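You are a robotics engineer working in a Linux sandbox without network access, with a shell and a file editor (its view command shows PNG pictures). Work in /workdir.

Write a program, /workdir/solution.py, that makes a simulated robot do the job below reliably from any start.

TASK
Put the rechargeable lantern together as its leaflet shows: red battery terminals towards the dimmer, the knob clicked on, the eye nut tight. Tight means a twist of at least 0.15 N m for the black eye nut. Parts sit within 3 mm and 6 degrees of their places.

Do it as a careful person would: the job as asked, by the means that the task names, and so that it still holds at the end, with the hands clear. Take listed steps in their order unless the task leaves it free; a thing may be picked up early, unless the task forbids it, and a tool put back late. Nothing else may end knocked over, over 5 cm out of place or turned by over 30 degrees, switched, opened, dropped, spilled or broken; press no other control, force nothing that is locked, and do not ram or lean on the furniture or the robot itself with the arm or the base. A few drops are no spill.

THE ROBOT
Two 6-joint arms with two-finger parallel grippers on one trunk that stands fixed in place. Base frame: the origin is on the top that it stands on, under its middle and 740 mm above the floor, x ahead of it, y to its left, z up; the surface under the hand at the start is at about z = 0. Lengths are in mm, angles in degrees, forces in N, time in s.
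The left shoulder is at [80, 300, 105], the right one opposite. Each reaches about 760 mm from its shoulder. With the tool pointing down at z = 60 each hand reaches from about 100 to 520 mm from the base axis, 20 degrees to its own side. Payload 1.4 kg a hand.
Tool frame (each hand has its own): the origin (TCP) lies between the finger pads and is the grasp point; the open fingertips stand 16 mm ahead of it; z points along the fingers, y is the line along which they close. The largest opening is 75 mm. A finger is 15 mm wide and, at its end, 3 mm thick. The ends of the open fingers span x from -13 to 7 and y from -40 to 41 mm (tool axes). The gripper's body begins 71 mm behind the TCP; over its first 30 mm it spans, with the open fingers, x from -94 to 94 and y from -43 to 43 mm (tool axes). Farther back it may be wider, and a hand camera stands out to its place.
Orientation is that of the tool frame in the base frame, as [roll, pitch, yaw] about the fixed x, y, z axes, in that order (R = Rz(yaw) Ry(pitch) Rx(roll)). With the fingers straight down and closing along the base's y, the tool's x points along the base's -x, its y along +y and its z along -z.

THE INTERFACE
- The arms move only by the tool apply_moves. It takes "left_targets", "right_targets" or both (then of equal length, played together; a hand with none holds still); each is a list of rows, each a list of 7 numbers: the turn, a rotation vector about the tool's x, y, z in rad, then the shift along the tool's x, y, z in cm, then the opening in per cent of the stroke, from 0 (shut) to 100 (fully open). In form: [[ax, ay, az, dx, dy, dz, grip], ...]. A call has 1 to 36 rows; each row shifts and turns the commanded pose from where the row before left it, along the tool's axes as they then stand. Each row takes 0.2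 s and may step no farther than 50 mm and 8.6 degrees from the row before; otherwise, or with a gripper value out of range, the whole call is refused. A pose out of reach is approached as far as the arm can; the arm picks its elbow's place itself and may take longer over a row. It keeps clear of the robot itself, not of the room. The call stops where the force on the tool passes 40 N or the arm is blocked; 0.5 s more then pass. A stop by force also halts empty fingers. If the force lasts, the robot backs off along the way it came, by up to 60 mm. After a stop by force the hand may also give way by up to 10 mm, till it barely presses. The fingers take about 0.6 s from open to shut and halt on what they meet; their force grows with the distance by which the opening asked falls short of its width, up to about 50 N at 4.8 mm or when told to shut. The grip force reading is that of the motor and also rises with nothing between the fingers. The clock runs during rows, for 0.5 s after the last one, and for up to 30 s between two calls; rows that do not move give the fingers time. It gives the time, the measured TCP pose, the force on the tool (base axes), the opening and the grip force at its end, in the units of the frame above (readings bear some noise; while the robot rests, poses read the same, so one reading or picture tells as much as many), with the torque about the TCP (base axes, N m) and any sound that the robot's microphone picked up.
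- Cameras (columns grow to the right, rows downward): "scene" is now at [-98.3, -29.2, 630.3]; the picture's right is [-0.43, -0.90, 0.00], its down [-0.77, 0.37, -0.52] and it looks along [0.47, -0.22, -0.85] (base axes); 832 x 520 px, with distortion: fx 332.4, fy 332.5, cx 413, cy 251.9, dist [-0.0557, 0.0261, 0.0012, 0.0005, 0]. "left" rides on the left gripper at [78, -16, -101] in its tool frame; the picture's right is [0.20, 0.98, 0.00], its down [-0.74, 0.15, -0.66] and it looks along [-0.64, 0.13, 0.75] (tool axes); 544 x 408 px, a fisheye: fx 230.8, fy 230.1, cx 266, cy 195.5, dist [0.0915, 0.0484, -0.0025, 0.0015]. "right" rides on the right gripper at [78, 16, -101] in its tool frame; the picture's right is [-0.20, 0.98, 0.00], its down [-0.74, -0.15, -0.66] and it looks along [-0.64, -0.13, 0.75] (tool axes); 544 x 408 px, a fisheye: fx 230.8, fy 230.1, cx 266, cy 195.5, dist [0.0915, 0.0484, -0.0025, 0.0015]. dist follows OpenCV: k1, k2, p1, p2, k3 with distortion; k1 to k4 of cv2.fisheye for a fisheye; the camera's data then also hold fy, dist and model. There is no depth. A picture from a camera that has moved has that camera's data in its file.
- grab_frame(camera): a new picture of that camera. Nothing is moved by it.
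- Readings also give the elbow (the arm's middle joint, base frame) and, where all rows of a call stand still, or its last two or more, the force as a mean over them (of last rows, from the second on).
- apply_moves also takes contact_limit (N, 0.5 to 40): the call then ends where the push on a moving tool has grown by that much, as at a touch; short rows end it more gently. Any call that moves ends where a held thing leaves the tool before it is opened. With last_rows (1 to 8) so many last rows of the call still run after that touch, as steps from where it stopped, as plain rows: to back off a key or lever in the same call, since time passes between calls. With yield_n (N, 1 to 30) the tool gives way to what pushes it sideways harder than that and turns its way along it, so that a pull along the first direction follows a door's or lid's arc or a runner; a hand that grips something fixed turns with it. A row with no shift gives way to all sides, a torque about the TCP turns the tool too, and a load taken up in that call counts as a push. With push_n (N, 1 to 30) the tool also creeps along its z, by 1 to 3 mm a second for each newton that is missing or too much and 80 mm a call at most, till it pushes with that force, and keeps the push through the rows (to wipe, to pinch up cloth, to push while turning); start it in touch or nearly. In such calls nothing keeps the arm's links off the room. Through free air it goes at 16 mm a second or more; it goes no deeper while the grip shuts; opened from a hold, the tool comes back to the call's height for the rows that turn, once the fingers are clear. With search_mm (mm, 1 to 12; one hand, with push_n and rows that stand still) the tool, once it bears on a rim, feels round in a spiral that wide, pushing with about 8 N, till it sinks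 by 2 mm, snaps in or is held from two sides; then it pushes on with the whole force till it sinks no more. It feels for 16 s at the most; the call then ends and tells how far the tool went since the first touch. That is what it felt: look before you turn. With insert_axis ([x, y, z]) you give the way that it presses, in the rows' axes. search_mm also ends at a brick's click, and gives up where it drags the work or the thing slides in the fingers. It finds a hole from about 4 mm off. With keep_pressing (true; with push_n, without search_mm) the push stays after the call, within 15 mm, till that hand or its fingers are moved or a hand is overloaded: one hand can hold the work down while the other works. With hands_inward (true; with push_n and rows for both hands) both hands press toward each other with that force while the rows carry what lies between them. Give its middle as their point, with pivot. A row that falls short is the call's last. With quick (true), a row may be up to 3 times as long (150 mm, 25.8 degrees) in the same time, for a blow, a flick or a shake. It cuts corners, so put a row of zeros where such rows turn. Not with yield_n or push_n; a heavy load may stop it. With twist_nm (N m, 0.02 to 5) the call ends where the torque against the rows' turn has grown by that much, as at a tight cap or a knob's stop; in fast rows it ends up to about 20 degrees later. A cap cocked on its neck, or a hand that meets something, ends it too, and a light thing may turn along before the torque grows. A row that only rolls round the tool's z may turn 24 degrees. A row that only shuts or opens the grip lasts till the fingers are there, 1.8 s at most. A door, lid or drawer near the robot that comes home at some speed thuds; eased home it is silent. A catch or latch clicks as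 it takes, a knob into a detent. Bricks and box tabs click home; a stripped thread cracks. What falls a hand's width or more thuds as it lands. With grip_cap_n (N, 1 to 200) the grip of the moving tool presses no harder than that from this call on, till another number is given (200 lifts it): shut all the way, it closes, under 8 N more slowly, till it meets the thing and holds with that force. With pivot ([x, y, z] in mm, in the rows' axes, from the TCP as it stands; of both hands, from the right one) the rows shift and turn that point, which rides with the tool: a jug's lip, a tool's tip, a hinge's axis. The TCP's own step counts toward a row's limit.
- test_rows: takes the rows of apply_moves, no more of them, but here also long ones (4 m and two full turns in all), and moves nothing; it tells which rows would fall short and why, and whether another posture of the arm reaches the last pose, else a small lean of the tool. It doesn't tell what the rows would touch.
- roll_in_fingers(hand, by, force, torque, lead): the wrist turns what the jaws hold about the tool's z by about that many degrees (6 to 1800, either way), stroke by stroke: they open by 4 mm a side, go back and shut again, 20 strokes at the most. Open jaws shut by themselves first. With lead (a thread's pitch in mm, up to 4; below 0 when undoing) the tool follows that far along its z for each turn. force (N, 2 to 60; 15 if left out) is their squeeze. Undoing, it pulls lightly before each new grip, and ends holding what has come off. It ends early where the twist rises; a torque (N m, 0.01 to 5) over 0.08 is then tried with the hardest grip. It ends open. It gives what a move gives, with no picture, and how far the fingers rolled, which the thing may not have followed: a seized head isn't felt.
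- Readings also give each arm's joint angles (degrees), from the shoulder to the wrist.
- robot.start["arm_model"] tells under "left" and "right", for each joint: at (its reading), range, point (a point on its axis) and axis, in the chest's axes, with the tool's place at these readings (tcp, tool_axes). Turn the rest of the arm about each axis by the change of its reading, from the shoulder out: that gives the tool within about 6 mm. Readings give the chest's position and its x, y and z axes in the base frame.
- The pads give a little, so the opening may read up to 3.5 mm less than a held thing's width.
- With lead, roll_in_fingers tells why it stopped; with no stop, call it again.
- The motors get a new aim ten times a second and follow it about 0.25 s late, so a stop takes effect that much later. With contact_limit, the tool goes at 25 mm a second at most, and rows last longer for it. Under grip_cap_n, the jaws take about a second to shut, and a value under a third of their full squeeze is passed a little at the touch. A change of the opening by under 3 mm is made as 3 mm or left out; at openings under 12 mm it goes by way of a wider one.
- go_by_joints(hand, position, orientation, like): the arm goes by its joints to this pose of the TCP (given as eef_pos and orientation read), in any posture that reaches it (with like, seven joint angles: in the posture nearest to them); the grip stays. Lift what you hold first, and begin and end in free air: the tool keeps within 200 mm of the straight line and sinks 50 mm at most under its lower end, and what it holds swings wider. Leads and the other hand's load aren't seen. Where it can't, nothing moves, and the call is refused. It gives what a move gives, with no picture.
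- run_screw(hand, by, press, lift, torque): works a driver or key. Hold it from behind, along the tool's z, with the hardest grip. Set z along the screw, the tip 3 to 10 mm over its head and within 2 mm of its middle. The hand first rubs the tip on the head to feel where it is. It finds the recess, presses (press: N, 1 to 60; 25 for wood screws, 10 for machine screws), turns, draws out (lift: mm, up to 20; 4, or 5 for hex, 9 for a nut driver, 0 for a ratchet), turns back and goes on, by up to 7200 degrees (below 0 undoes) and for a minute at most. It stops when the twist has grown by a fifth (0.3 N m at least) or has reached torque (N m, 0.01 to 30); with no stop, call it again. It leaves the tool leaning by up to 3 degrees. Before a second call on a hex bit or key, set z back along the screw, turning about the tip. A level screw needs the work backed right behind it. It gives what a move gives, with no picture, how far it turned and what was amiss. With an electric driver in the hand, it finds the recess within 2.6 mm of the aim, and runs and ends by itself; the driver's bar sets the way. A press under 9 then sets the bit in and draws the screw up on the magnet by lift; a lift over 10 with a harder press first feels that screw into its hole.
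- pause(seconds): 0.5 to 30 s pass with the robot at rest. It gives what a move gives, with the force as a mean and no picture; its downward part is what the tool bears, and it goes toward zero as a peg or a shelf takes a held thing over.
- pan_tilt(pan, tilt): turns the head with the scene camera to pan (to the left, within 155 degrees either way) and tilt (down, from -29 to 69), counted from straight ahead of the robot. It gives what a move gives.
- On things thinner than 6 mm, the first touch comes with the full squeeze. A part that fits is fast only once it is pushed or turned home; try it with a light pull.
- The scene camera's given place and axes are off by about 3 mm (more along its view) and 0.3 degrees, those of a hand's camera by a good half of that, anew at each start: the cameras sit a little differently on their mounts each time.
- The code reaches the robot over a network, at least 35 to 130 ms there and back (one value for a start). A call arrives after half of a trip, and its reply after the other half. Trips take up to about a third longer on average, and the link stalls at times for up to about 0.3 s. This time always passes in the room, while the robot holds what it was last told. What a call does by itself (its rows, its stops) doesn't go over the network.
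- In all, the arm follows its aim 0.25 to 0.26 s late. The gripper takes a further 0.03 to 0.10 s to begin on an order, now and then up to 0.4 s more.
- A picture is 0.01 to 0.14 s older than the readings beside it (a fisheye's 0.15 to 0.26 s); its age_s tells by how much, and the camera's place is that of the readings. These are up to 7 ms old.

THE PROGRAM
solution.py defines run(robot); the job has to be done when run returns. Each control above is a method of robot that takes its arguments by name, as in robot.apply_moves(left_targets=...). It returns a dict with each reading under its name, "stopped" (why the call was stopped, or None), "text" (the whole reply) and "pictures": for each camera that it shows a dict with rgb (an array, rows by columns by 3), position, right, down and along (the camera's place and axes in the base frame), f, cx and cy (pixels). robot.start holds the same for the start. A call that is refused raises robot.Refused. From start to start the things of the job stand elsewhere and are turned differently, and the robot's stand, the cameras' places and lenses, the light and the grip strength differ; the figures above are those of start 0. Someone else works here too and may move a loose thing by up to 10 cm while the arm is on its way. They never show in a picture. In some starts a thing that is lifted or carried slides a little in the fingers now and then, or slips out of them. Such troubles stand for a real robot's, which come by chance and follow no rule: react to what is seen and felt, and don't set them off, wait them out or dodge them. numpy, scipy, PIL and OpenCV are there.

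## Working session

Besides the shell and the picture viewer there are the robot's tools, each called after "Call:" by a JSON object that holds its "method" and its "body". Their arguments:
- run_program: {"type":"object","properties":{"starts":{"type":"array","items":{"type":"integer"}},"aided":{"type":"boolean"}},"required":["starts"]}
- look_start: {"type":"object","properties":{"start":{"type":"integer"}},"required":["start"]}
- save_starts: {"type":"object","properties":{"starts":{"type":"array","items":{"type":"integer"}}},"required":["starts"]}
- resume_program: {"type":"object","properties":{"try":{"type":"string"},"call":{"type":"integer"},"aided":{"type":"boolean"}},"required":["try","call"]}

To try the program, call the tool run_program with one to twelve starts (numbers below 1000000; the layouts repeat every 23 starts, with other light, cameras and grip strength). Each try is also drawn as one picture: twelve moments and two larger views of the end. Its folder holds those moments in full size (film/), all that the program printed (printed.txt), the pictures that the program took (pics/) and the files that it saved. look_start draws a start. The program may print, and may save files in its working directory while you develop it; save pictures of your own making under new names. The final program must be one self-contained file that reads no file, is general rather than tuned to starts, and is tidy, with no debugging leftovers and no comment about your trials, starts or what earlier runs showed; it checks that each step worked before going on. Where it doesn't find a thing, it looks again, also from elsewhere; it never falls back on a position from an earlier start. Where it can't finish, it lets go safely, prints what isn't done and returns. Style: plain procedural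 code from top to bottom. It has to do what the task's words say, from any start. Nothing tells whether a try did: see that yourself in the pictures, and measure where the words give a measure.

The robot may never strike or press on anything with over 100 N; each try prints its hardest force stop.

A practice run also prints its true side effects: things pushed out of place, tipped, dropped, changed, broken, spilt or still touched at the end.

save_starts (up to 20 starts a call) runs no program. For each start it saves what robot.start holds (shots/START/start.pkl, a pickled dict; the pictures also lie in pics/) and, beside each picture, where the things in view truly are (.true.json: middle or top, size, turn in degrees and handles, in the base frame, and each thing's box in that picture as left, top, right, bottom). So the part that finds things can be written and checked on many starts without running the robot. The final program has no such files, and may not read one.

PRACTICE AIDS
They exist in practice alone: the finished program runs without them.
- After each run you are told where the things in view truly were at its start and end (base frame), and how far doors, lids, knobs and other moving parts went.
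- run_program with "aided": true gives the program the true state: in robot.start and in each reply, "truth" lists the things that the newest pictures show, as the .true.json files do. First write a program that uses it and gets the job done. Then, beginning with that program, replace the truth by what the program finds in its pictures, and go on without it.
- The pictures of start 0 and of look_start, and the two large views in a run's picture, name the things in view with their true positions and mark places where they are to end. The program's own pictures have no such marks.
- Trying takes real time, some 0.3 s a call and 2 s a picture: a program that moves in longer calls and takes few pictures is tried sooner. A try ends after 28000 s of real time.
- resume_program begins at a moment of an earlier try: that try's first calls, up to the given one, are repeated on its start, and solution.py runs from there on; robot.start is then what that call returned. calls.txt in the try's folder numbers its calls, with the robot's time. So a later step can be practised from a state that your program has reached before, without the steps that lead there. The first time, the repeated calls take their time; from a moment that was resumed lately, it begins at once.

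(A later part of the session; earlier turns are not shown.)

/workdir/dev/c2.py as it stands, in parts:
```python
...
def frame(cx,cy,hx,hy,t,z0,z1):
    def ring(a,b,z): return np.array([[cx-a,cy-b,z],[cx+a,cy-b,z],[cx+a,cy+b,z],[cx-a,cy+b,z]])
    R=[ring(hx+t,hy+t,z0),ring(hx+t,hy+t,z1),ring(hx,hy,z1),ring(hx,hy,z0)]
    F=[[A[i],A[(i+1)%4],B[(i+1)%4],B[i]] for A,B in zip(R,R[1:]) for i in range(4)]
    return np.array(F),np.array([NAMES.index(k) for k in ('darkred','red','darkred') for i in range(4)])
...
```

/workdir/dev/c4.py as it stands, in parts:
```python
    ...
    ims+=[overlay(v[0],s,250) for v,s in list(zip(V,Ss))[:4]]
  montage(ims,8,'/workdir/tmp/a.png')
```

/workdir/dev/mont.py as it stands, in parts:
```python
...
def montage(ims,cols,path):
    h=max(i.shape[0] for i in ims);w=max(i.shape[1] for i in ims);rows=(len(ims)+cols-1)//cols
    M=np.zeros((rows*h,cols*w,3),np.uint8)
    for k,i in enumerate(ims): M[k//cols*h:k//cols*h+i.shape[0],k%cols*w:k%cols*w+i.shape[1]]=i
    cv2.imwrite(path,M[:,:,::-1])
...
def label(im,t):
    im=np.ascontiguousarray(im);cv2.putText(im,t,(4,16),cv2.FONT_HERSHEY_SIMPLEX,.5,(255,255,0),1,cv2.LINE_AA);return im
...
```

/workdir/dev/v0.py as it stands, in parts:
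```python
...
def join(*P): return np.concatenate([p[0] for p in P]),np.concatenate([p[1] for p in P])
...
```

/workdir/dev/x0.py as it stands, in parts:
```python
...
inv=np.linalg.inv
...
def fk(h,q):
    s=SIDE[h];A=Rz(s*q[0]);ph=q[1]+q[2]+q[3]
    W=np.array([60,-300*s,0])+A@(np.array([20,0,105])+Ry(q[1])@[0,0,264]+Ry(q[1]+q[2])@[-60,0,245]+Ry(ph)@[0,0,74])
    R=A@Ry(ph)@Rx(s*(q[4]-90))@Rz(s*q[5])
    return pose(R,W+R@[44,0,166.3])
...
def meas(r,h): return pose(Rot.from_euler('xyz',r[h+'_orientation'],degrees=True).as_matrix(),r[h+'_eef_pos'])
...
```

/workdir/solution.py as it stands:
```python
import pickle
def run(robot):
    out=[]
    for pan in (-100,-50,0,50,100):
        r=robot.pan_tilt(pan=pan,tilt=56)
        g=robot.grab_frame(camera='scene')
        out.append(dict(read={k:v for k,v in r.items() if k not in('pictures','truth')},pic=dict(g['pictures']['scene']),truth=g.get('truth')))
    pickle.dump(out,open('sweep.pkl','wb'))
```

Call:
{"method": "run_program", "body": {"starts": [23,24,25,26,27,28,29,30,31,32,33,34], "aided": true}}

```text
start 23: the program ran to its end; ended at 9 s after 10 calls; force stops 0; side effects: none; picture: runs/010_start23/film.png
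truly, at the start (base frame, mm): lantern base middle [373.0, -157.0, 79.0], turned -28.0 degrees; blue battery middle [239.0, -416.0, 17.0], turned 130.0 degrees; blue battery middle [242.0, -190.0, 17.0], turned 73.0 degrees; dimmer switch middle [138.0, -110.0, 27.0], turned -20.0 degrees; lantern deck middle [219.0, 10.0, 18.0], turned -71.0 degrees; reflector ring middle [162.0, -208.0, 7.0], turned 53.0 degrees; lamp column middle [266.0, -491.0, 32.0], turned -122.0 degrees; clear globe middle [618.0, -413.0, 42.0], turned 112.0 degrees; lantern hood middle [370.0, -398.0, 14.0], turned -164.0 degrees; yellow dimmer knob middle [383.0, 6.0, 8.0], turned 29.0 degrees; black eye nut middle [472.0, -308.0, 15.0], turned -68.0 degrees; lantern leaflet middle [571.0, -26.0, 133.0], turned -59.0 degrees
truly, at the end (base frame, mm): lantern base middle [373.0, -157.0, 79.0], turned -28.0 degrees; blue battery middle [239.0, -416.0, 17.0], turned 130.0 degrees; blue battery middle [242.0, -190.0, 17.0], turned 73.0 degrees; lantern deck middle [219.0, 10.0, 18.0], turned -71.0 degrees; reflector ring middle [162.0, -208.0, 7.0], turned 53.0 degrees; lamp column middle [266.0, -491.0, 32.0], turned -122.0 degrees; clear globe middle [618.0, -413.0, 42.0], turned 112.0 degrees; yellow dimmer knob middle [383.0, 6.0, 8.0], turned 29.0 degrees; lantern leaflet middle [571.0, -26.0, 133.0], turned -59.0 degrees

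start 24: the program ran to its end; ended at 9 s after 10 calls; force stops 0; side effects: none; picture: runs/010_start24/film.png
truly, at the start (base frame, mm): lantern base middle [329.0, -145.0, 79.0], turned -38.0 degrees; blue battery middle [185.0, -75.0, 17.0], turned -179.0 degrees; blue battery middle [227.0, -248.0, 17.0], turned 114.0 degrees; dimmer switch middle [353.0, 90.0, 27.0], turned 57.0 degrees; lantern deck middle [266.0, 37.0, 18.0], turned -48.0 degrees; reflector ring middle [437.0, -316.0, 7.0], turned 83.0 degrees; lamp column middle [607.0, -482.0, 32.0], turned 100.0 degrees; clear globe middle [495.0, -215.0, 42.0], turned 135.0 degrees; lantern hood middle [587.0, -382.0, 14.0], turned -144.0 degrees; yellow dimmer knob middle [87.0, 74.0, 8.0], turned 111.0 degrees; black eye nut middle [475.0, -372.0, 15.0], turned -146.0 degrees; lantern leaflet middle [613.0, -40.0, 133.0], turned -52.0 degrees
truly, at the end (base frame, mm): lantern base middle [329.0, -145.0, 79.0], turned -38.0 degrees; blue battery middle [227.0, -248.0, 17.0], turned 114.0 degrees; dimmer switch middle [353.0, 90.0, 27.0], turned 57.0 degrees; lantern deck middle [266.0, 37.0, 18.0], turned -48.0 degrees; reflector ring middle [437.0, -316.0, 7.0], turned 83.0 degrees; clear globe middle [495.0, -215.0, 42.0], turned 135.0 degrees; lantern hood middle [587.0, -382.0, 14.0], turned -144.0 degrees; black eye nut middle [475.0, -372.0, 15.0], turned -146.0 degrees; lantern leaflet middle [613.0, -40.0, 133.0], turned -52.0 degrees

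start 25: the program ran to its end; ended at 9 s after 10 calls; force stops 0; side effects: none; picture: runs/010_start25/film.png
truly, at the start (base frame, mm): lantern base middle [381.0, -195.0, 79.0], turned -139.0 degrees; blue battery middle [486.0, -279.0, 17.0], turned 77.0 degrees; blue battery middle [490.0, -94.0, 17.0], turned 169.0 degrees; dimmer switch middle [192.0, -137.0, 27.0], turned 43.0 degrees; lantern deck middle [280.0, 182.0, 18.0], turned -22.0 degrees; reflector ring middle [409.0, -317.0, 7.0], turned 26.0 degrees; lamp column middle [395.0, -484.0, 32.0], turned -12.0 degrees; clear globe middle [572.0, -146.0, 42.0], turned 81.0 degrees; lantern hood middle [720.0, -334.0, 14.0], turned 81.0 degrees; yellow dimmer knob middle [127.0, 51.0, 8.0], turned -148.0 degrees; black eye nut middle [314.0, -362.0, 15.0], turned 30.0 degrees; lantern leaflet middle [663.0, -7.0, 133.0], turned -48.0 degrees
truly, at the end (base frame, mm): lantern base middle [381.0, -195.0, 79.0], turned -139.0 degrees; blue battery middle [486.0, -279.0, 17.0], turned 77.0 degrees; blue battery middle [490.0, -94.0, 17.0], turned 169.0 degrees; lantern deck middle [280.0, 182.0, 18.0], turned -22.0 degrees; reflector ring middle [409.0, -317.0, 7.0], turned 26.0 degrees; lamp column middle [395.0, -484.0, 32.0], turned -12.0 degrees; clear globe middle [572.0, -146.0, 42.0], turned 81.0 degrees; lantern hood middle [720.0, -334.0, 14.0], turned 81.0 degrees; black eye nut middle [314.0, -362.0, 15.0], turned 30.0 degrees; lantern leaflet middle [663.0, -7.0, 133.0], turned -48.0 degrees

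start 26: the program ran to its end; ended at 9 s after 10 calls; force stops 0; side effects: none; picture: runs/010_start26/film.png
truly, at the start (base frame, mm): lantern base middle [390.0, -203.0, 79.0], turned -109.0 degrees; blue battery middle [306.0, 88.0, 17.0], turned -70.0 degrees; blue battery middle [249.0, -273.0, 17.0], turned -160.0 degrees; dimmer switch middle [181.0, -210.0, 27.0], turned 148.0 degrees; lantern deck middle [270.0, -60.0, 18.0], turned -59.0 degrees; reflector ring middle [578.0, -339.0, 7.0], turned 14.0 degrees; lamp column middle [356.0, -505.0, 32.0], turned 101.0 degrees; clear globe middle [519.0, -444.0, 42.0], turned -146.0 degrees; lantern hood middle [422.0, -382.0, 14.0], turned 58.0 degrees; yellow dimmer knob middle [74.0, -48.0, 8.0], turned 52.0 degrees; black eye nut middle [250.0, -364.0, 15.0], turned 120.0 degrees; lantern leaflet middle [610.0, -109.0, 133.0], turned -60.0 degrees
truly, at the end (base frame, mm): lantern base middle [390.0, -203.0, 79.0], turned -109.0 degrees; blue battery middle [306.0, 88.0, 17.0], turned -70.0 degrees; blue battery middle [249.0, -273.0, 17.0], turned -160.0 degrees; dimmer switch middle [181.0, -210.0, 27.0], turned 148.0 degrees; lantern deck middle [270.0, -60.0, 18.0], turned -59.0 degrees; reflector ring middle [578.0, -339.0, 7.0], turned 14.0 degrees; lamp column middle [356.0, -505.0, 32.0], turned 101.0 degrees; clear globe middle [519.0, -444.0, 42.0], turned -146.0 degrees; black eye nut middle [250.0, -364.0, 15.0], turned 120.0 degrees; lantern leaflet middle [610.0, -109.0, 133.0], turned -60.0 degrees

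start 27: the program ran to its end; ended at 10 s after 10 calls; force stops 0; side effects: none; picture: runs/010_start27/film.png
truly, at the start (base frame, mm): lantern base middle [379.0, 8.0, 79.0], turned 116.0 degrees; blue battery middle [521.0, 68.0, 17.0], turned -1.0 degrees; blue battery middle [204.0, -80.0, 17.0], turned -76.0 degrees; dimmer switch middle [460.0, 152.0, 27.0], turned -145.0 degrees; lantern deck middle [317.0, 233.0, 18.0], turned 10.0 degrees; reflector ring middle [494.0, -194.0, 7.0], turned 7.0 degrees; lamp column middle [514.0, -383.0, 32.0], turned 14.0 degrees; clear globe middle [430.0, -122.0, 42.0], turned 44.0 degrees; lantern hood middle [367.0, -311.0, 14.0], turned 141.0 degrees; yellow dimmer knob middle [265.0, 105.0, 8.0], turned -161.0 degrees; black eye nut middle [639.0, -281.0, 15.0], turned -172.0 degrees; lantern leaflet middle [673.0, -3.0, 133.0], turned -80.0 degrees
truly, at the end (base frame, mm): lantern base middle [379.0, 8.0, 79.0], turned 116.0 degrees; blue battery middle [521.0, 68.0, 17.0], turned -1.0 degrees; dimmer switch middle [460.0, 152.0, 27.0], turned -145.0 degrees; lantern deck middle [317.0, 233.0, 18.0], turned 10.0 degrees; reflector ring middle [494.0, -194.0, 7.0], turned 7.0 degrees; lamp column middle [514.0, -383.0, 32.0], turned 14.0 degrees; clear globe middle [430.0, -122.0, 42.0], turned 44.0 degrees; lantern hood middle [367.0, -311.0, 14.0], turned 141.0 degrees; yellow dimmer knob middle [265.0, 105.0, 8.0], turned -161.0 degrees; black eye nut middle [639.0, -281.0, 15.0], turned -172.0 degrees; lantern leaflet middle [673.0, -3.0, 133.0], turned -80.0 degrees

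start 28: the program ran to its end; ended at 9 s after 10 calls; force stops 0; side effects: none; picture: runs/010_start28/film.png
truly, at the start (base frame, mm): lantern base middle [330.0, -45.0, 79.0], turned 57.0 degrees; blue battery middle [-71.0, 125.0, 17.0], turned 152.0 degrees; blue battery middle [289.0, -152.0, 17.0], turned -173.0 degrees; dimmer switch middle [148.0, 156.0, 27.0], turned 150.0 degrees; lantern deck middle [158.0, -15.0, 18.0], turned -21.0 degrees; reflector ring middle [464.0, -67.0, 7.0], turned 5.0 degrees; lamp column middle [391.0, -125.0, 32.0], turned 67.0 degrees; clear globe middle [505.0, -217.0, 42.0], turned 90.0 degrees; lantern hood middle [245.0, -245.0, 14.0], turned 54.0 degrees; yellow dimmer knob middle [0.0, 108.0, 8.0], turned -112.0 degrees; black eye nut middle [370.0, -414.0, 15.0], turned -112.0 degrees; lantern leaflet middle [458.0, 133.0, 133.0], turned -51.0 degrees
truly, at the end (base frame, mm): lantern base middle [330.0, -45.0, 79.0], turned 57.0 degrees; blue battery middle [-71.0, 125.0, 17.0], turned 152.0 degrees; blue battery middle [289.0, -152.0, 17.0], turned -173.0 degrees; dimmer switch middle [148.0, 156.0, 27.0], turned 150.0 degrees; reflector ring middle [464.0, -67.0, 7.0], turned 5.0 degrees; lamp column middle [391.0, -125.0, 32.0], turned 67.0 degrees; clear globe middle [505.0, -217.0, 42.0], turned 90.0 degrees; lantern hood middle [245.0, -245.0, 14.0], turned 54.0 degrees; yellow dimmer knob middle [0.0, 108.0, 8.0], turned -112.0 degrees; black eye nut middle [370.0, -414.0, 15.0], turned -112.0 degrees; lantern leaflet middle [458.0, 133.0, 133.0], turned -51.0 degrees

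start 29: the program ran to its end; ended at 9 s after 10 calls; force stops 0; side effects: none; picture: runs/010_start29/film.png
truly, at the start (base frame, mm): lantern base middle [327.0, -456.0, 79.0], turned 155.0 degrees; blue battery middle [199.0, -185.0, 17.0], turned 73.0 degrees; blue battery middle [133.0, -96.0, 17.0], turned 92.0 degrees; dimmer switch middle [438.0, -414.0, 27.0], turned 4.0 degrees; lantern deck middle [298.0, -24.0, 18.0], turned 86.0 degrees; reflector ring middle [210.0, -619.0, 7.0], turned -16.0 degrees; lamp column middle [285.0, -700.0, 32.0], turned -89.0 degrees; clear globe middle [537.0, -626.0, 42.0], turned 20.0 degrees; lantern hood middle [143.0, -413.0, 14.0], turned 33.0 degrees; yellow dimmer knob middle [355.0, -315.0, 8.0], turned -9.0 degrees; black eye nut middle [449.0, -664.0, 15.0], turned -137.0 degrees
truly, at the end (base frame, mm): lantern base middle [327.0, -456.0, 79.0], turned 155.0 degrees; blue battery middle [199.0, -185.0, 17.0], turned 73.0 degrees; lantern deck middle [298.0, -24.0, 18.0], turned 86.0 degrees; reflector ring middle [210.0, -619.0, 7.0], turned -16.0 degrees; lamp column middle [285.0, -700.0, 32.0], turned -89.0 degrees; clear globe middle [537.0, -626.0, 42.0], turned 20.0 degrees; lantern hood middle [143.0, -413.0, 14.0], turned 33.0 degrees; black eye nut middle [449.0, -664.0, 15.0], turned -137.0 degrees; clamp disc middle [134.0, 568.0, 5.0], turned -78.0 degrees; scrap tray middle [14.0, 481.0, 12.0], turned -78.0 degrees

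start 30: the program ran to its end; ended at 9 s after 10 calls; force stops 0; side effects: none; picture: runs/010_start30/film.png
truly, at the start (base frame, mm): lantern base middle [428.0, -73.0, 79.0], turned -86.0 degrees; blue battery middle [423.0, 208.0, 17.0], turned -106.0 degrees; blue battery middle [274.0, 182.0, 17.0], turned -8.0 degrees; dimmer switch middle [438.0, 448.0, 27.0], turned -171.0 degrees; lantern deck middle [416.0, 335.0, 18.0], turned 114.0 degrees; reflector ring middle [443.0, 78.0, 7.0], turned -110.0 degrees; lamp column middle [232.0, -153.0, 32.0], turned 105.0 degrees; clear globe middle [311.0, -167.0, 42.0], turned 93.0 degrees; lantern hood middle [134.0, 177.0, 14.0], turned 39.0 degrees; black eye nut middle [141.0, -61.0, 15.0], turned 155.0 degrees; lantern leaflet middle [619.0, 135.0, 133.0], turned -90.0 degrees
truly, at the end (base frame, mm): lantern base middle [428.0, -73.0, 79.0], turned -86.0 degrees; blue battery middle [423.0, 208.0, 17.0], turned -106.0 degrees; blue battery middle [274.0, 182.0, 17.0], turned -8.0 degrees; dimmer switch middle [438.0, 448.0, 27.0], turned -171.0 degrees; lantern deck middle [416.0, 335.0, 18.0], turned 114.0 degrees; reflector ring middle [443.0, 78.0, 7.0], turned -110.0 degrees; lamp column middle [232.0, -153.0, 32.0], turned 105.0 degrees; clear globe middle [311.0, -167.0, 42.0], turned 93.0 degrees; lantern hood middle [134.0, 177.0, 14.0], turned 39.0 degrees; lantern leaflet middle [619.0, 135.0, 133.0], turned -90.0 degrees

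start 31: the program ran to its end; ended at 9 s after 10 calls; force stops 0; side effects: none; picture: runs/010_start31/film.png
truly, at the start (base frame, mm): lantern base middle [269.0, -378.0, 79.0], turned 165.0 degrees; blue battery middle [159.0, -311.0, 17.0], turned -166.0 degrees; blue battery middle [225.0, -44.0, 17.0], turned 81.0 degrees; dimmer switch middle [365.0, 1.0, 27.0], turned 99.0 degrees; lantern deck middle [315.0, -197.0, 18.0], turned 159.0 degrees; reflector ring middle [406.0, -379.0, 7.0], turned -157.0 degrees; lamp column middle [431.0, -655.0, 32.0], turned -22.0 degrees; clear globe middle [319.0, -750.0, 42.0], turned -128.0 degrees; lantern hood middle [302.0, -641.0, 14.0], turned 134.0 degrees; yellow dimmer knob middle [150.0, -239.0, 8.0], turned 157.0 degrees; black eye nut middle [172.0, -576.0, 15.0], turned -162.0 degrees; lantern leaflet middle [553.0, -330.0, 133.0], turned -86.0 degrees; clamp disc middle [250.0, 565.0, 5.0], turned -85.0 degrees; scrap tray middle [120.0, 494.0, 12.0], turned -85.0 degrees; burnt transformer middle [235.0, 673.0, 14.0], turned -65.0 degrees
truly, at the end (base frame, mm): lantern base middle [269.0, -378.0, 79.0], turned 165.0 degrees; dimmer switch middle [365.0, 1.0, 27.0], turned 99.0 degrees; lantern deck middle [315.0, -197.0, 18.0], turned 159.0 degrees; reflector ring middle [406.0, -379.0, 7.0], turned -157.0 degrees; lamp column middle [431.0, -655.0, 32.0], turned -22.0 degrees; clear globe middle [319.0, -750.0, 42.0], turned -128.0 degrees; lantern hood middle [302.0, -641.0, 14.0], turned 134.0 degrees; lantern leaflet middle [553.0, -330.0, 133.0], turned -86.0 degrees; clamp disc middle [250.0, 565.0, 5.0], turned -85.0 degrees; scrap tray middle [120.0, 494.0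, 12.0], turned -85.0 degrees; burnt transformer middle [235.0, 673.0, 14.0], turned -65.0 degrees

start 32: the program ran to its end; ended at 10 s after 10 calls; force stops 0; side effects: none; picture: runs/010_start32/film.png
truly, at the start (base frame, mm): lantern base middle [404.0, -128.0, 79.0], turned -108.0 degrees; blue battery middle [84.0, -151.0, 17.0], turned -67.0 degrees; blue battery middle [268.0, -279.0, 17.0], turned -123.0 degrees; dimmer switch middle [332.0, 147.0, 27.0], turned -118.0 degrees; lantern deck middle [210.0, -14.0, 18.0], turned -69.0 degrees; reflector ring middle [202.0, -231.0, 7.0], turned -172.0 degrees; lamp column middle [543.0, -254.0, 32.0], turned 45.0 degrees; clear globe middle [601.0, -438.0, 42.0], turned -66.0 degrees; lantern hood middle [478.0, -326.0, 14.0], turned -3.0 degrees; yellow dimmer knob middle [126.0, -68.0, 8.0], turned -146.0 degrees; black eye nut middle [328.0, -259.0, 15.0], turned 43.0 degrees; lantern leaflet middle [610.0, -23.0, 133.0], turned -47.0 degrees
truly, at the end (base frame, mm): lantern base middle [404.0, -128.0, 79.0], turned -108.0 degrees; blue battery middle [268.0, -279.0, 17.0], turned -123.0 degrees; dimmer switch middle [332.0, 147.0, 27.0], turned -118.0 degrees; lantern deck middle [210.0, -14.0, 18.0], turned -69.0 degrees; reflector ring middle [202.0, -231.0, 7.0], turned -172.0 degrees; lamp column middle [543.0, -254.0, 32.0], turned 45.0 degrees; lantern hood middle [478.0, -326.0, 14.0], turned -3.0 degrees; black eye nut middle [328.0, -259.0, 15.0], turned 43.0 degrees; lantern leaflet middle [610.0, -23.0, 133.0], turned -47.0 degrees

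start 33: the program ran to its end; ended at 9 s after 10 calls; force stops 0; side effects: none; picture: runs/010_start33/film.png
truly, at the start (base frame, mm): lantern base middle [189.0, -180.0, 79.0], turned 17.0 degrees; blue battery middle [45.0, 160.0, 17.0], turned 7.0 degrees; blue battery middle [251.0, -33.0, 17.0], turned -44.0 degrees; dimmer switch middle [80.0, -129.0, 27.0], turned 100.0 degrees; lantern deck middle [126.0, 57.0, 18.0], turned -122.0 degrees; reflector ring middle [428.0, -103.0, 7.0], turned 102.0 degrees; lamp column middle [493.0, -417.0, 32.0], turned 28.0 degrees; clear globe middle [466.0, -296.0, 42.0], turned -149.0 degrees; lantern hood middle [287.0, -292.0, 14.0], turned 164.0 degrees; yellow dimmer knob middle [142.0, 240.0, 8.0], turned 68.0 degrees; black eye nut middle [441.0, -374.0, 15.0], turned 58.0 degrees; lantern leaflet middle [469.0, 102.0, 133.0], turned -45.0 degrees
truly, at the end (base frame, mm): lantern base middle [189.0, -180.0, 79.0], turned 17.0 degrees; blue battery middle [45.0, 160.0, 17.0], turned 7.0 degrees; blue battery middle [251.0, -33.0, 17.0], turned -44.0 degrees; lantern deck middle [126.0, 57.0, 18.0], turned -122.0 degrees; reflector ring middle [428.0, -103.0, 7.0], turned 102.0 degrees; lamp column middle [493.0, -417.0, 32.0], turned 28.0 degrees; clear globe middle [466.0, -296.0, 42.0], turned -149.0 degrees; lantern hood middle [287.0, -292.0, 14.0], turned 164.0 degrees; yellow dimmer knob middle [142.0, 240.0, 8.0], turned 68.0 degrees; black eye nut middle [441.0, -374.0, 15.0], turned 58.0 degrees; lantern leaflet middle [469.0, 102.0, 133.0], turned -45.0 degrees

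start 34: the program ran to its end; ended at 9 s after 10 calls; force stops 0; side effects: none; picture: runs/010_start34/film.png
truly, at the start (base frame, mm): lantern base middle [381.0, -149.0, 79.0], turned -54.0 degrees; blue battery middle [476.0, -279.0, 17.0], turned 66.0 degrees; blue battery middle [233.0, -26.0, 17.0], turned -142.0 degrees; dimmer switch middle [244.0, -199.0, 27.0], turned -175.0 degrees; lantern deck middle [325.0, 35.0, 18.0], turned -116.0 degrees; reflector ring middle [588.0, -184.0, 7.0], turned 71.0 degrees; lamp column middle [409.0, -291.0, 32.0], turned 103.0 degrees; clear globe middle [656.0, -350.0, 42.0], turned -127.0 degrees; lantern hood middle [718.0, -261.0, 14.0], turned 8.0 degrees; yellow dimmer knob middle [204.0, 55.0, 8.0], turned -129.0 degrees; black eye nut middle [524.0, -235.0, 15.0], turned -132.0 degrees; lantern leaflet middle [575.0, 67.0, 133.0], turned -39.0 degrees
truly, at the end (base frame, mm): lantern base middle [381.0, -149.0, 79.0], turned -54.0 degrees; blue battery middle [476.0, -279.0, 17.0], turned 66.0 degrees; blue battery middle [233.0, -26.0, 17.0], turned -142.0 degrees; dimmer switch middle [244.0, -199.0, 27.0], turned -175.0 degrees; lantern deck middle [325.0, 35.0, 18.0], turned -116.0 degrees; reflector ring middle [588.0, -184.0, 7.0], turned 71.0 degrees; lamp column middle [409.0, -291.0, 32.0], turned 103.0 degrees; clear globe middle [656.0, -350.0, 42.0], turned -127.0 degrees; lantern hood middle [718.0, -261.0, 14.0], turned 8.0 degrees; yellow dimmer knob middle [204.0, 55.0, 8.0], turned -129.0 degrees; black eye nut middle [524.0, -235.0, 15.0], turned -132.0 degrees; lantern leaflet middle [575.0, 67.0, 133.0], turned -39.0 degrees
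```

```bash
mkdir -p /workdir/dev/src; cd /workdir/dev/src; cat > 10_geometry.py <<'E'
"""Puts the rechargeable lantern together in the order of its leaflet.

The head camera finds the parts.  The hand cameras then fit each part's shape to its picture, which also
calibrates the arms.  Every part is picked, measured in the fingers, felt into its seat and checked there.
Lengths are in mm and angles in degrees; a pose is a 4 x 4 matrix in the base frame.
"""
import cv2
import numpy as np
from numpy.linalg import inv, norm
from scipy.linalg import block_diag
from scipy.ndimage import gaussian_filter1d, minimum_filter
from scipy.spatial.transform import Rotation


class Trouble(Exception):
    """A step did not work out."""


# ---------------------------------------------------------------- poses and arms

X, Y, Z = 0, 1, 2
HANDS = ("right", "left")
SIDE = {"right": 1, "left": -1}
JOINT_LOW = np.array([-148., -88, 2, -88, 2, -118])
JOINT_HIGH = np.array([173., 118, 175, 88, 178, 118])


def shift(x=0., y=0., z=0.):
    place = np.stack(np.broadcast_arrays(x, y, z), -1)
    pose = np.tile(np.eye(4), place.shape[:-1] + (1, 1))
    pose[..., :3, 3] = place
    return pose


def turn(axis, degrees):
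    angle = np.radians(degrees)
    pose = np.tile(np.eye(4), np.shape(angle) + (1, 1))
    i, j = (axis + 1) % 3, (axis + 2) % 3
    pose[..., i, i] = pose[..., j, j] = np.cos(angle)
    pose[..., j, i], pose[..., i, j] = np.sin(angle), -np.sin(angle)
    return pose


def twist(six):
    """The pose made of a shift and a rotation vector."""
    six = np.asarray(six, float)
    pose = shift(six[..., 0], six[..., 1], six[..., 2])
    turns = Rotation.from_rotvec(six[..., 3:].reshape(-1, 3), degrees=True).as_matrix()
    pose[..., :3, :3] = turns.reshape(six.shape[:-1] + (3, 3))
    return pose


def untwist(pose):
    turns = Rotation.from_matrix(pose[..., :3, :3].reshape(-1, 3, 3)).as_rotvec(degrees=True)
    return np.concatenate([pose[..., :3, 3], turns.reshape(pose.shape[:-2] + (3,))], -1)


def moved(pose, points):
    return points @ np.swapaxes(pose[..., :3, :3], -1, -2) + pose[..., None, :3, 3]


def grid(*axes):
    return np.stack(np.meshgrid(*axes, indexing="ij"), -1).reshape(-1, len(axes))


def ramp(value, zero, one):
    return np.clip((value - zero) / (one - zero), 0, 1)


def heading(pose):
    return np.degrees(np.arctan2(pose[1, 0], pose[0, 0]))


def shoulder(hand):
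    return np.array([60., -300 * SIDE[hand], 105])


def link_poses(hand, joints):
    """The frames of upper arm, forearm, wrist and tool."""
    q, side = np.moveaxis(joints, -1, 0), SIDE[hand]
    upper = shift(*shoulder(hand)) @ turn(Z, side * q[0]) @ shift(x=20) @ turn(Y, q[1])
    fore = upper @ shift(z=264) @ turn(Y, q[2])
    wrist = fore @ shift(-60, 0, 245) @ turn(Y, q[3])
    tool = wrist @ shift(z=74) @ turn(X, side * (q[4] - 90)) @ turn(Z, side * q[5]) @ shift(44, 0, 166.3)
    return upper, fore, wrist, tool


def tool_pose(hand, joints):
    return link_poses(hand, joints)[-1]


def arm_joints(hand, tool):
    """The joint angles that give these tool poses; beyond reach the elbow comes out below its range."""
    side = SIDE[hand]
    wrist = (tool @ shift(-44, 0, -166.3))[..., :3, 3] - shoulder(hand)
    swing = np.degrees(np.arctan2(wrist[..., 1], wrist[..., 0]))
    local = turn(Z, -swing) @ tool
    pitch = (np.arctan2(local[..., 0, 2], local[..., 2, 2]) + .6) % (2 * np.pi) - .6
    out = norm(wrist[..., :2], axis=-1) - 20 - 74 * np.sin(pitch)
    up = wrist[..., 2] - 74 * np.cos(pitch)
    fore = np.hypot(60, 245)
    cosine = (out ** 2 + up ** 2 - 264 ** 2 - fore ** 2) / (2 * 264 * fore)
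    bend = np.where(cosine < .985, np.arccos(cosine.clip(-1, 1)), -1)
    lean = np.degrees(np.arctan2(out, up) - np.arctan2(fore * np.sin(bend), 264 + fore * np.cos(bend)))
    elbow = np.degrees(bend + np.arctan2(60, 245))
    sway = np.degrees(np.arcsin(-local[..., 1, 2].clip(-1, 1)))
    roll = np.degrees(np.arctan2(local[..., 1, 0], local[..., 1, 1]))
    return np.stack([side * swing, lean, elbow, np.degrees(pitch) - lean - elbow, 90 + side * sway, side * roll], -1)


def joint_room(joints):
    return np.minimum(joints - JOINT_LOW, JOINT_HIGH - joints).min(-1)


def pointing_down(yaw, tilt):
    """The tool with its camera towards yaw; a tilt above 0 raises the camera's side."""
    return turn(Z, np.add(yaw, 180)) @ turn(Y, np.add(tilt, 180))


def camera_mount(hand):
    along = np.array([-.6428, -.1336 * SIDE[hand], .7543])
    right = np.array([-.2035 * SIDE[hand], .9791, 0])
    mount = shift(77.7, 15.5 * SIDE[hand], -100)
    mount[:3, :3] = Rotation.from_matrix(np.c_[right, np.cross(along, right), along]).as_matrix()
    return mount
E
cd ..; cat > build.py <<'E'
import glob,sys
src='\n\n'.join(open(f).read() for f in sorted(glob.glob('/workdir/dev/src/*.py')))
open('/workdir/dev/lan.py','w').write(src)
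if len(sys.argv)>1:
    extra=''.join('\n\n'+open('/workdir/dev/'+f).read() for f in sys.argv[1:] if f!='final')
    open('/workdir/solution.py','w').write(src+extra)
E
python3 build.py; python3 - <<'E'
from lan import *
import x0,pickle
rng=np.random.default_rng(0)
for h in HANDS:
    q=np.array([30,20,80,50,70,40.])+rng.normal(size=(5,6))*15
    print(np.abs(tool_pose(h,q)-[x0.fk(h,a) for a in q]).max(),np.abs(arm_joints(h,tool_pose(h,q))-q).max())
    st=pickle.load(open('/workdir/shots/3/start.pkl','rb'));p=st['pictures'][h]
    C=np.eye(4);C[:3,:3]=np.c_[p['right'],p['down'],p['along']];C[:3,3]=p['position']
    print(untwist(inv(x0.meas(st,h)@camera_mount(h))@C).round(2),p.keys())
E
```

```text
5.684341886080802e-14 3.552713678800501e-14
[-0.12  0.13 -0.08  0.09  0.03 -0.01] dict_keys(['position', 'right', 'down', 'along', 'f', 'cx', 'cy', 'fy', 'dist', 'model', 'age_s', 'rgb'])
1.1368683772161603e-13 2.842170943040401e-14
[-0.21 -0.15 -1.1   0.01  0.04  0.06] dict_keys(['position', 'right', 'down', 'along', 'f', 'cx', 'cy', 'fy', 'dist', 'model', 'age_s', 'rgb'])
```

```bash
cd /workdir/dev/src; cat > 20_shapes.py <<'E'
# ---------------------------------------------------------------- shapes of the parts and of the hand

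# Each paint is a colour class and a brightness.  "blank" gives no edges; "finger" is the robot's own.
PAINTS = {
    "table": ("table", 100), "red": ("red", 90), "dark red": ("red", 50), "mid red": ("red", 65),
    "blue": ("blue", 90), "dark blue": ("blue", 55), "yellow": ("yellow", 140), "ochre": ("yellow", 100),
    "white": ("white", 205), "steel": ("steel", 120), "black": ("black", 25), "green": ("green", 70),
    "glass": ("glass", 120), "rim": ("glass", 150), "hole": ("hole", 20), "paper": ("paper", 200),
    "blank": ("blank", 0), "finger": ("finger", 50)}
PAINT = {name: index for index, name in enumerate(PAINTS)}
COLOUR = np.array([colour for colour, _ in PAINTS.values()])
BRIGHTNESS = np.array([brightness for _, brightness in PAINTS.values()])

# Cross sections of a finger: z, then its span in x and in y from the pad.
FINGER = np.array([(-72, -94, 8, 3, 26), (-46, -46, 8, 2, 25), (-12, -18, 7.5, 0, 9), (16, -3, 7.5, 0, 3)])


def loft(rings, paints):
    """The quadrangles that join each ring of points to the next, and their paints."""
    rings = np.array(rings, float)
    ahead = np.roll(rings, -1, 1)
    faces = np.stack([rings[:-1], ahead[:-1], ahead[1:], rings[1:]], 2)
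    return faces.reshape(-1, 4, 3), np.repeat([PAINT[paint] for paint in paints], rings.shape[1])


def lathe(start, *steps, at=(0, 0), sides=40):
    """A turned shape, from (radius, z) along steps of (paint, radius, z)."""
    angle = np.arange(sides) * 2 * np.pi / sides
    circle = np.c_[np.cos(angle), np.sin(angle)]
    rings = [np.c_[circle * r + at, np.full(sides, z)] for r, z in [start] + [step[1:] for step in steps]]
    return loft(rings, [step[0] for step in steps])


def oblong(x0, x1, y0, y1, z):
    return [(x0, y0, z), (x1, y0, z), (x1, y1, z), (x0, y1, z)]


def block(x, y, half_x, half_y, start, *steps):
    """Like lathe for oblongs; the radius counts from their outline, and None closes the face."""
    rings = [oblong(x, x, y, y, z) if r is None else oblong(x - half_x - r, x + half_x + r, y - half_y - r, y + half_y + r, z)
             for r, z in [start] + [step[1:] for step in steps]]
    return loft(rings, [step[0] for step in steps])


def join(*pieces):
    return np.concatenate([piece[0] for piece in pieces]), np.concatenate([piece[1] for piece in pieces])


def posed(pose, piece):
    return moved(pose, piece[0].reshape(-1, 3)).reshape(-1, 4, 3), piece[1]


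def with_seams(piece):
    """Adds the rows (face, side, face beyond that side) that edges are drawn from."""
    corners, open_sides, seams = np.round(piece[0] * 50).astype(int).tolist(), {}, []
    for face, side in np.ndindex(len(corners), 4):
        a, b = tuple(corners[face][side]), tuple(corners[face][(side + 1) % 4])
        if a != b and (b, a) in open_sides:
            other, other_side = open_sides[b, a]
            seams += [(face, side, other), (other, other_side, face)]
        open_sides[a, b] = face, side
    return piece[0], piece[1], np.array(seams)


def spot(x, y, z, radius, paint):
    return lathe((radius, z - .1), (paint, radius, z + .1), (paint, 0, z + .1), at=(x, y), sides=16)


def patch(x, y, z, half_x, half_y, paint):
    return block(x, y, half_x, half_y, (0, z - .1), (paint, 0, z + .1), (paint, None, z + .1))


def pocket(x, y, half_x, half_y):
    return block(x, y, half_x, half_y, (2.2, 3), ("dark red", 2.2, 13), ("red", 0, 13), ("dark red", 0, 3))


def hand_shape(gap):
    pieces = [block(-43, 0, 51, 43, (None, -92), ("finger", 0, -92), ("finger", 0, -62), ("finger", None, -62))]
    for side in (1, -1):
        rings = [oblong(x0 - 1.5, x1 + 1.5, *sorted(side * (gap / 2 + np.array([y0 - .6, y1 + 1]))), z)
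                 for z, x0, x1, y0, y1 in FINGER]
        pieces.append(loft(rings + [[np.mean(rings[-1], 0)] * 4], ["finger"] * 4))
    return join(*pieces)


def hand_balls(hand, gap):
    """Rows of (x, y, z, radius) that fill the gripper and its camera."""
    balls = [(x, y, -76, 15) for x in (-80, -56, -31, -6) for y in (-30, -10, 10, 30)]
    balls += [(-44, 0, z, 31) for z in (-108, -140, -170)]
    balls += [(x, SIDE[hand] * (x + 44) * .135, -116, 11) for x in (-4, 11, 26, 41, 56)]
    balls.append((84, SIDE[hand] * 17, -108, 21))
    for z, count in ((14.5, 3), (6, 3), (-5, 3), (-18, 3), (-34, 3), (-52, 3), (-66, 4)):
        x0, x1, y0, y1 = (np.interp(z, FINGER[:, 0], column) for column in FINGER.T[1:])
        radius = (y1 - y0) / 2
        balls += [(x, side * (gap / 2 + y0 + radius), z, radius)
                  for x in np.linspace(x0 + radius, x1 - radius, count) for side in (1, -1)]
    return np.array(balls, float)


ROD_TOP = 158.5
SHAPES = {
    "base": lathe((0, 0), ("dark red", 58, 0), ("dark red", 58, 22.4), ("dark red", 54.3, 22.4), ("dark red", 54.3, 27),
                  ("red", 52, 27), ("dark red", 52, 3), ("mid red", 6, 3), ("mid red", 6, 9), ("mid red", 2.9, 9),
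                  ("steel", 2.9, ROD_TOP), ("steel", 0, ROD_TOP)),
    "battery": join(block(0, 0, 11, 25, (None, 0), ("dark blue", 0, 0), ("dark blue", 0, 34), ("blue", None, 34)),
                    patch(0, -17, 34.2, 8, 6, "red"), patch(0, 17, 34.2, 8, 6, "black")),
    "dimmer": join(block(0, 0, 15, 8, (None, 0), ("black", 0, 0), ("black", 0, 25), ("green", None, 25)),
                   lathe((6.9, 25), ("steel", 6.9, 34), ("steel", 3, 34), ("steel", 3, 54), ("steel", 0, 54), sides=20)),
    "deck": lathe((0, 0), ("dark red", 58, 0), ("dark red", 58, 24), ("red", 13.5, 24), ("dark red", 13.5, 35),
                  ("red", 3.4, 35), ("hole", 0, 35)),
    "knob": lathe((0, 0), ("ochre", 8.4, 0), ("ochre", 8.4, 15), ("yellow", 0, 15), sides=24),
    "reflector": lathe((14.4, 0), ("blank", 22, 0), ("blank", 22, 7.5), ("steel", 14.4, 13), ("blank", 14.4, 0)),
    "column": lathe((0, 0), ("white", 11.3, 0), ("white", 11.3, 64), ("white", 3.4, 64), ("blank", 0, 64), sides=28),
    "globe": lathe((22.6, 0), ("glass", 25, 0), ("glass", 25, 84), ("rim", 22.6, 84), ("glass", 22.6, 0)),
    "hood": lathe((0, 0), ("dark red", 22, 0), ("dark red", 22, 5), ("dark red", 40, 5), ("dark red", 40, 7.5),
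                  ("red", 14, 17), ("dark red", 14, 27), ("red", 3.6, 27), ("hole", 0, 27)),
    "nut": lathe((0, 0), ("black", 14, 0), ("black", 14, 15), ("black", 0, 15), sides=28),
    "leaflet": loft([[(0, 0, 0)] * 4, oblong(-210, 210, -96, 45, 0), oblong(-210, 210, 38, 45, 265), [(0, 42, 265)] * 4],
                    ["blank", "paper", "paper"])}
# What shows the turn of the two round parts that have one: more shape, and marks as (class, x, y, z).
DETAILS = {
    "base": join(pocket(0, -38, 16.25, 9.1), *[piece for x in (26, -26) for piece in (
        pocket(x, 3, 12.35, 26.3), patch(x, -11.4, 3, 4.45, .8, "white"), patch(x, -11.4, 3.05, .8, 4.45, "white"))]),
    "deck": spot(0, -38, 24, 3.6, "hole")}
MARKS = {"base": [("pale", 26, -11.4, 3), ("pale", -26, -11.4, 3)],
         "deck": [("hole", 0, -38, 24), ("pale", 0, -51, 24)]}

# Per part: its kind, its main colour, its seat on the base, and its bulk as (half x, half y, rounding, height).
PARTS = {
    "base": ("base", "red", (0, 0, 0), (0, 0, 58, 27)),
    "first battery": ("battery", "blue", (26, 3, 3), (11, 25, 0, 35)),
    "second battery": ("battery", "blue", (-26, 3, 3), (11, 25, 0, 35)),
    "dimmer": ("dimmer", "black", (0, -38, 3), (15, 8, 0, 54)),
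    "deck": ("deck", "red", (0, 0, 22), (0, 0, 58, 35)),
    "knob": ("knob", "yellow", (0, -38, 47), (0, 0, 8.5, 15)),
    "reflector": ("reflector", "steel", (0, 0, 46), (0, 0, 22, 13)),
    "column": ("column", "white", (0, 0, 57), (0, 0, 12, 64)),
    "globe": ("globe", "glass", (0, 0, 46), (0, 0, 25, 84)),
    "hood": ("hood", "red", (0, 0, 125), (0, 0, 40, 27)),
    "nut": ("nut", "black", (0, 0, 152), (0, 0, 14, 31))}
KIND = {name: part[0] for name, part in PARTS.items()}
MAIN_COLOUR = {name: part[1] for name, part in PARTS.items()}
SEAT = {name: shift(*part[2]) for name, part in PARTS.items()}
BULK = {name: part[3] for name, part in PARTS.items()}
RADIUS = {name: np.hypot(*bulk[:2]) + bulk[2] for name, bulk in BULK.items()}
HEIGHT = {name: SHAPES[kind][0][..., Z].max() for name, kind in KIND.items()}
E
cat > 30_pictures.py <<'E'
# ---------------------------------------------------------------- pictures

table_shades = {}


def pixels(view, points):
    """Where points in the camera's frame fall in its picture."""
    x, y, z = np.moveaxis(points, -1, 0)
    k = view["dist"]
    if view["model"] == "fisheye":
        off = np.hypot(x, y) + 1e-9
        angle = np.arctan2(off, z)
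        scale = angle * np.polyval([*k[3::-1], 1], np.minimum(angle, 1.5) ** 2) / off
        u, v = x * scale, y * scale
    else:
        x, y = x / np.maximum(z, 1), y / np.maximum(z, 1)
        r2 = np.minimum(x * x + y * y, 3)
        scale = 1 + r2 * (k[0] + r2 * (k[1] + r2 * k[4])) + 2 * (k[2] * y + k[3] * x).clip(-.01, .01)
        u, v = x * scale + k[3] * r2, y * scale + k[2] * r2
    return np.stack([u * view["f"] + view["cx"], v * view["fy"] + view["cy"]], -1)


def rays(view, uv):
    """The unit rays through these pixels, in the camera's frame."""
    focal, centre = np.array([view["f"], view["fy"]]), np.array([view["cx"], view["cy"]])
    flat = (uv - centre) / focal
    if view["model"] == "fisheye":
        off = norm(flat, axis=-1, keepdims=True) + 1e-9
        angles = np.linspace(0, 1.5, 300)
        angle = np.interp(off, angles * np.polyval([*view["dist"][3::-1], 1], angles ** 2), angles)
        return np.concatenate([np.sin(angle) * flat / off, np.cos(angle)], -1)
    ray = np.concatenate([flat, np.ones_like(flat[..., :1])], -1)
    for _ in range(5):
        ray[..., :2] += (uv - pixels(view, ray * 100)) / focal
    return ray / norm(ray, axis=-1, keepdims=True)


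def sample(image, uv):
    """The image at these pixels, and 0 beyond its border."""
    flat = np.float32(uv).reshape(-1, 2).clip(-9, 9999)
    padded = np.resize(flat, (len(flat) // 1000 + 1, 1000, 2))
    values = cv2.remap(image, padded, None, cv2.INTER_LINEAR)
    return values.reshape((-1,) + image.shape[2:])[:len(flat)].reshape(uv.shape[:-1] + image.shape[2:])


def colour_classes(camera, rgb):
    """How much each pixel is of each colour, whatever the light; the green table is the grey card."""
    image = rgb.astype(np.float32)
    green = image[(image[..., 1] > image[..., 0] * 1.1 + 3) & (image[..., 1] > image[..., 2] * 1.1 + 3)]
    shades = table_shades.setdefault(camera, [])
    shades.append(np.r_[np.median(green, 0) * len(green), len(green)] if len(green) else np.r_[100, 127, 97, 1])
    total = np.sum(shades, 0)
    image *= np.float32([100, 127, 97] / total[:3] * total[3])
    r, g, b = cv2.GaussianBlur(image, (0, 0), .6).transpose(2, 0, 1)
    warm, sunny, light = (r - g) / (r + g + 12), (g - b) / (g + b + 12), (r + g + b) / 3
    red = ramp(warm, .08, .3) * ramp(sunny, .5, .3)
    yellow = ramp(sunny, .22, .42) * ramp(warm, -.06, .02) * ramp(warm, .45, .3) * ramp(light, 35, 55)
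    blue = ramp(sunny, 0, -.18) * ramp(warm, 0, -.1) * ramp(light, 12, 25)
    table = ramp((sunny - warm) / 2, .045, .095) * (1 - yellow)
    plain = (1 - red) * (1 - blue) * (1 - yellow)
    return {
        "image": image, "red": red, "yellow": yellow, "blue": blue, "table": table, "steel": plain * (1 - table),
        "black": ramp(light, 70, 35) * plain * np.maximum(1 - table, ramp(light, 40, 25)),
        "white": ramp(light, 85, 150) * (1 - red) * (1 - table) * (1 - blue),
        "paper": ramp(light, 110, 150) * (1 - table),
        "green": ramp(-warm, .15, .28) * ramp(sunny, .08, .18) * ramp(light, 20, 35),
        "glass": ramp(sunny, .115, .07) * ramp(light, 60, 90) * (1 - red) * (1 - blue),
        "hole": ramp(r / (cv2.blur(r, (15, 15)) + 5), .7, .35),
        "pale": ramp(g - cv2.blur(g, (15, 15)), 5, 50)}


def normals(faces):
    return np.cross(faces[:, 2] - faces[:, 0], faces[:, 3] - faces[:, 1])


def cast(faces, directions):
    """The nearest face that each ray from the origin meets (or -1), and its distance."""
    normal = normals(faces)
    offset = (normal * faces[:, 0]).sum(1)
    facing = np.flatnonzero(offset < 0)
    walls = np.float32(np.cross(faces[facing], np.roll(faces[facing], -1, 1)))
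    within = np.ones((len(directions), len(facing)), bool)
    for side in range(4):
        within &= np.float32(directions) @ walls[:, side].T <= 0
    ray, hit = np.nonzero(within)
    hit = facing[hit]
    distance = offset[hit] / np.minimum((normal[hit] * directions[ray]).sum(1), -1e-9)
    order = np.argsort(-distance)
    face, depth = np.full(len(directions), -1), np.full(len(directions), np.inf)
    face[ray[order]], depth[ray[order]] = hit[order], distance[order]
    return face, depth


def stencil(view, shape, pose):
    """Points of a shape that the camera sees, by colour class, and points just round its outline."""
    faces, paint = posed(inv(view["pose"]) @ pose, shape)
    uv = pixels(view, faces.reshape(-1, 3))
    low, high = uv.min(0), uv.max(0)
    pad = 2 + .14 * (high - low)
    directions = rays(view, grid(*np.linspace(low - pad, high + pad, 36).T))
    face, depth = cast(faces, directions)
    beside, near = (minimum_filter(depth.reshape(36, 36), size).ravel() for size in (3, 7))
    colour = np.where(face >= 0, COLOUR[paint[face]], np.where(np.isinf(beside) & np.isfinite(near), "around", "blank"))
    points = moved(view["pose"], directions * np.where(face >= 0, depth, np.minimum(near, 1e4))[:, None])
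    return {name: points[colour == name] for name in sorted(set(colour) - {"blank", "hole"})}


def likeness(view, groups, main_colour, shifts):
    """How well a stencil agrees with the picture at each of these shifts, from 0 to 1."""
    inside, total, around, shown = 0, 1e-9, 0, 1
    for colour, points in groups.items():
        weight = len(points) ** .5
        points = points[np.linspace(0, len(points) - 1, min(len(points), int(6 + 2 * weight))).astype(int)]
        uv = pixels(view, moved(inv(view["pose"]), points + shifts[:, None]))
        clear = sample(view["clear"], uv)
        seen = clear.sum(1) + 1e-9
        if colour == "around":
            fits = (1 - sample(view[main_colour], uv)) * (.6 + .4 * sample(view["table"], uv))
            around = (fits * clear).sum(1) / seen
        else:
            inside += weight * (sample(view[colour], uv) * clear).sum(1) / len(points)
            total += weight * seen / len(points)
        if colour in ("around", main_colour):
            shown = shown * ramp(seen / len(points), .15, .6)
    return inside / total * around * shown + np.zeros(len(shifts))


def match(view, shape, main_colour, pose, reach, step, turns=(0,), taken=()):
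    """The best likeness of a shape on the table within reach of a pose, and the pose that gives it."""
    best = (-1, pose)
    for _ in range(3):
        line = np.arange(-int(reach / step), int(reach / step) + 1) * step
        shifts = grid(line, line, [0])
        shifts = shifts[norm(shifts, axis=1) <= reach + 1e-6]
        free = np.ones(len(shifts))
        for place, room in taken:
            free *= norm((pose[:3, 3] + shifts - place)[:, :2], axis=1) > room
        best = (-1, pose)
        for degrees in turns:
            turned = shift(*pose[:3, 3]) @ turn(Z, degrees) @ shift(*-pose[:3, 3]) @ pose
            scores = likeness(view, stencil(view, shape, turned), main_colour, shifts) * free
            if scores.max() > best[0]:
                best = scores.max(), shift(*shifts[scores.argmax()]) @ turned
        if best[0] < .15:
            break
        pose, reach, step = best[1], 1.5 * step, step / 2
        if len(turns) > 1:
            turns = np.array([-.5, 0, .5]) * (turns[1] - turns[0])
    return best


def outline(view, shape, local, others):
    """Points along the edges of a shape that should show, with the paints on their two sides."""
    faces, paint = posed(local, shape)
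    facing = (normals(faces) * faces[:, 0]).sum(1) < 0
    face, side, beyond = shape[2].T
    keep = facing[face] & (~facing[beyond] | (paint[face] > paint[beyond])) | facing[face] & (paint[beyond] == PAINT["blank"])
    keep &= paint[face] != PAINT["blank"]
    face, side = face[keep], side[keep]
    a, b = faces[face, side], faces[face, (side + 1) % 4]
    lengths = norm(pixels(view, a) - pixels(view, b), axis=1).clip(1e-6, 300)
    ends = np.r_[0, np.cumsum(lengths)]
    along = np.arange(.5, ends[-1], max(1.5, ends[-1] / 350))
    edge = np.searchsorted(ends, along) - 1
    points = a[edge] + (b - a)[edge] * ((along - ends[edge]) / lengths[edge])[:, None]
    uv = pixels(view, points)
    tangent = pixels(view, points + (b - a)[edge] * 1e-3) - uv
    outward = tangent[:, ::-1] * [-1, 1] / (norm(tangent, axis=1, keepdims=True) + 1e-12)
    all_faces, all_paint = join((faces, paint), *others)
    hit, depth = cast(all_faces, rays(view, np.concatenate([uv + off * outward for off in (-.3, .3, -1.2, 1.2)])))
    hit, depth = hit.reshape(4, -1), depth.reshape(4, -1)
    sides = np.append(all_paint, PAINT["table"])[hit]
    keep = (abs(depth[0] - norm(points, axis=1)) < 3) & (sides[0] == paint[face[edge]]) & (sides[0] != sides[1])
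    keep &= (sides[2] == sides[0]) & (sides[3] == sides[1]) & (sides[1] != PAINT["finger"])
    keep &= (uv > 5).all(1) & (uv < np.array(view["rgb"].shape[1::-1]) - 6).all(1) & (points[:, Z] > .3 * norm(points, axis=1))
    rim = (hit[1] < 0) | (hit[1] >= len(faces))
    return moved(inv(local), points[keep]), outward[keep], sides[:2, keep], rim[keep]


def find_edges(view, uv, outward, sides, reach):
    """How far out from each point its edge lies in the picture, in pixels, and how sure that is."""
    offsets = np.arange(-reach - 4, reach + 4.1, .5)
    lines = uv[:, None] + offsets[:, None] * outward[:, None]
    lines = np.stack([lines + across * (outward[:, ::-1] * [-1, 1])[:, None] for across in (-1, 0, 1)])
    rgb, row = sample(view["image"], lines).mean(0), np.arange(len(uv))
    inner, outer = COLOUR[sides]
    profile = np.zeros(rgb.shape[:2])
    for colour in sorted((set(inner) | set(outer)) - {"table", "blank"}):
        profile += sample(view[colour], lines).mean(0) * (1. * (inner == colour) - (outer == colour))[:, None]
    shaded = inner == outer
    profile[shaded] = (rgb.mean(2) * np.sign(BRIGHTNESS[sides[0]] - BRIGHTNESS[sides[1]])[:, None] / 90)[shaded]
    fall = -gaussian_filter1d(profile, 1.6, order=1, mode="nearest")
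    fall *= (fall >= np.roll(fall, 1, 1)) & (fall > np.roll(fall, -1, 1)) & (abs(offsets) <= reach + .5)
    at = np.argmax(fall * np.exp(-.5 * (offsets / reach) ** 2), 1).clip(7, len(offsets) - 8)
    sure = ramp(fall[row, at], .012, .07) * np.where(shaded, .3, 1)
    contrast = rgb[row, at - 4] - rgb[row, at + 4]
    fall = -gaussian_filter1d((rgb * contrast[:, None]).sum(2), 1.2, order=1, mode="nearest")
    at += np.argmax(fall[row[:, None], at[:, None] + np.arange(-3, 4)], 1) - 3
    before, peak, after = (fall[row, at + step] for step in (-1, 0, 1))
    return offsets[at] + np.clip(.25 * (before - after) / np.minimum(before - 2 * peak + after, -1e-6), -.5, .5), sure
E
cd ..; python3 build.py; cat > t1.py <<'E'
from lan import *
import pickle,time
from mont import montage,label
ims=[]
for s in (23,25,28,29,30,31):
    E=pickle.load(open(f'/workdir/runs/010_start{s}/sweep.pkl','rb'));table_shades.clear()
    line=np.arange(-1200,1200,5.);G=grid(line,line,[0]);acc=np.zeros((len(G),3),np.float32);w=np.zeros(len(G))+1e-6;tb=np.zeros(len(G))
    for e in E[2:]+E[:2]:
        v=dict(e['pic']);v.update(colour_classes('scene',v['rgb']));C=np.eye(4);C[:3]=np.c_[v['right'],v['down'],v['along'],v['position']]
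        uv=pixels(v,moved(inv(C),G));o=sample(np.ones((520,832),np.float32),uv)
        acc+=sample(v['image'],uv);w+=o;tb+=sample(v['table'],uv)
    ims+=[label((acc/w[:,None]).clip(0,255).reshape(480,480,3)[::-1,::-1].astype(np.uint8),str(s)),(np.repeat((tb/w)[:,None],3,1)*255).reshape(480,480,3)[::-1,::-1].astype(np.uint8)]
montage(ims,4,'/workdir/tmp/a.png')
E
python3 t1.py
```

```text
(no output)
```

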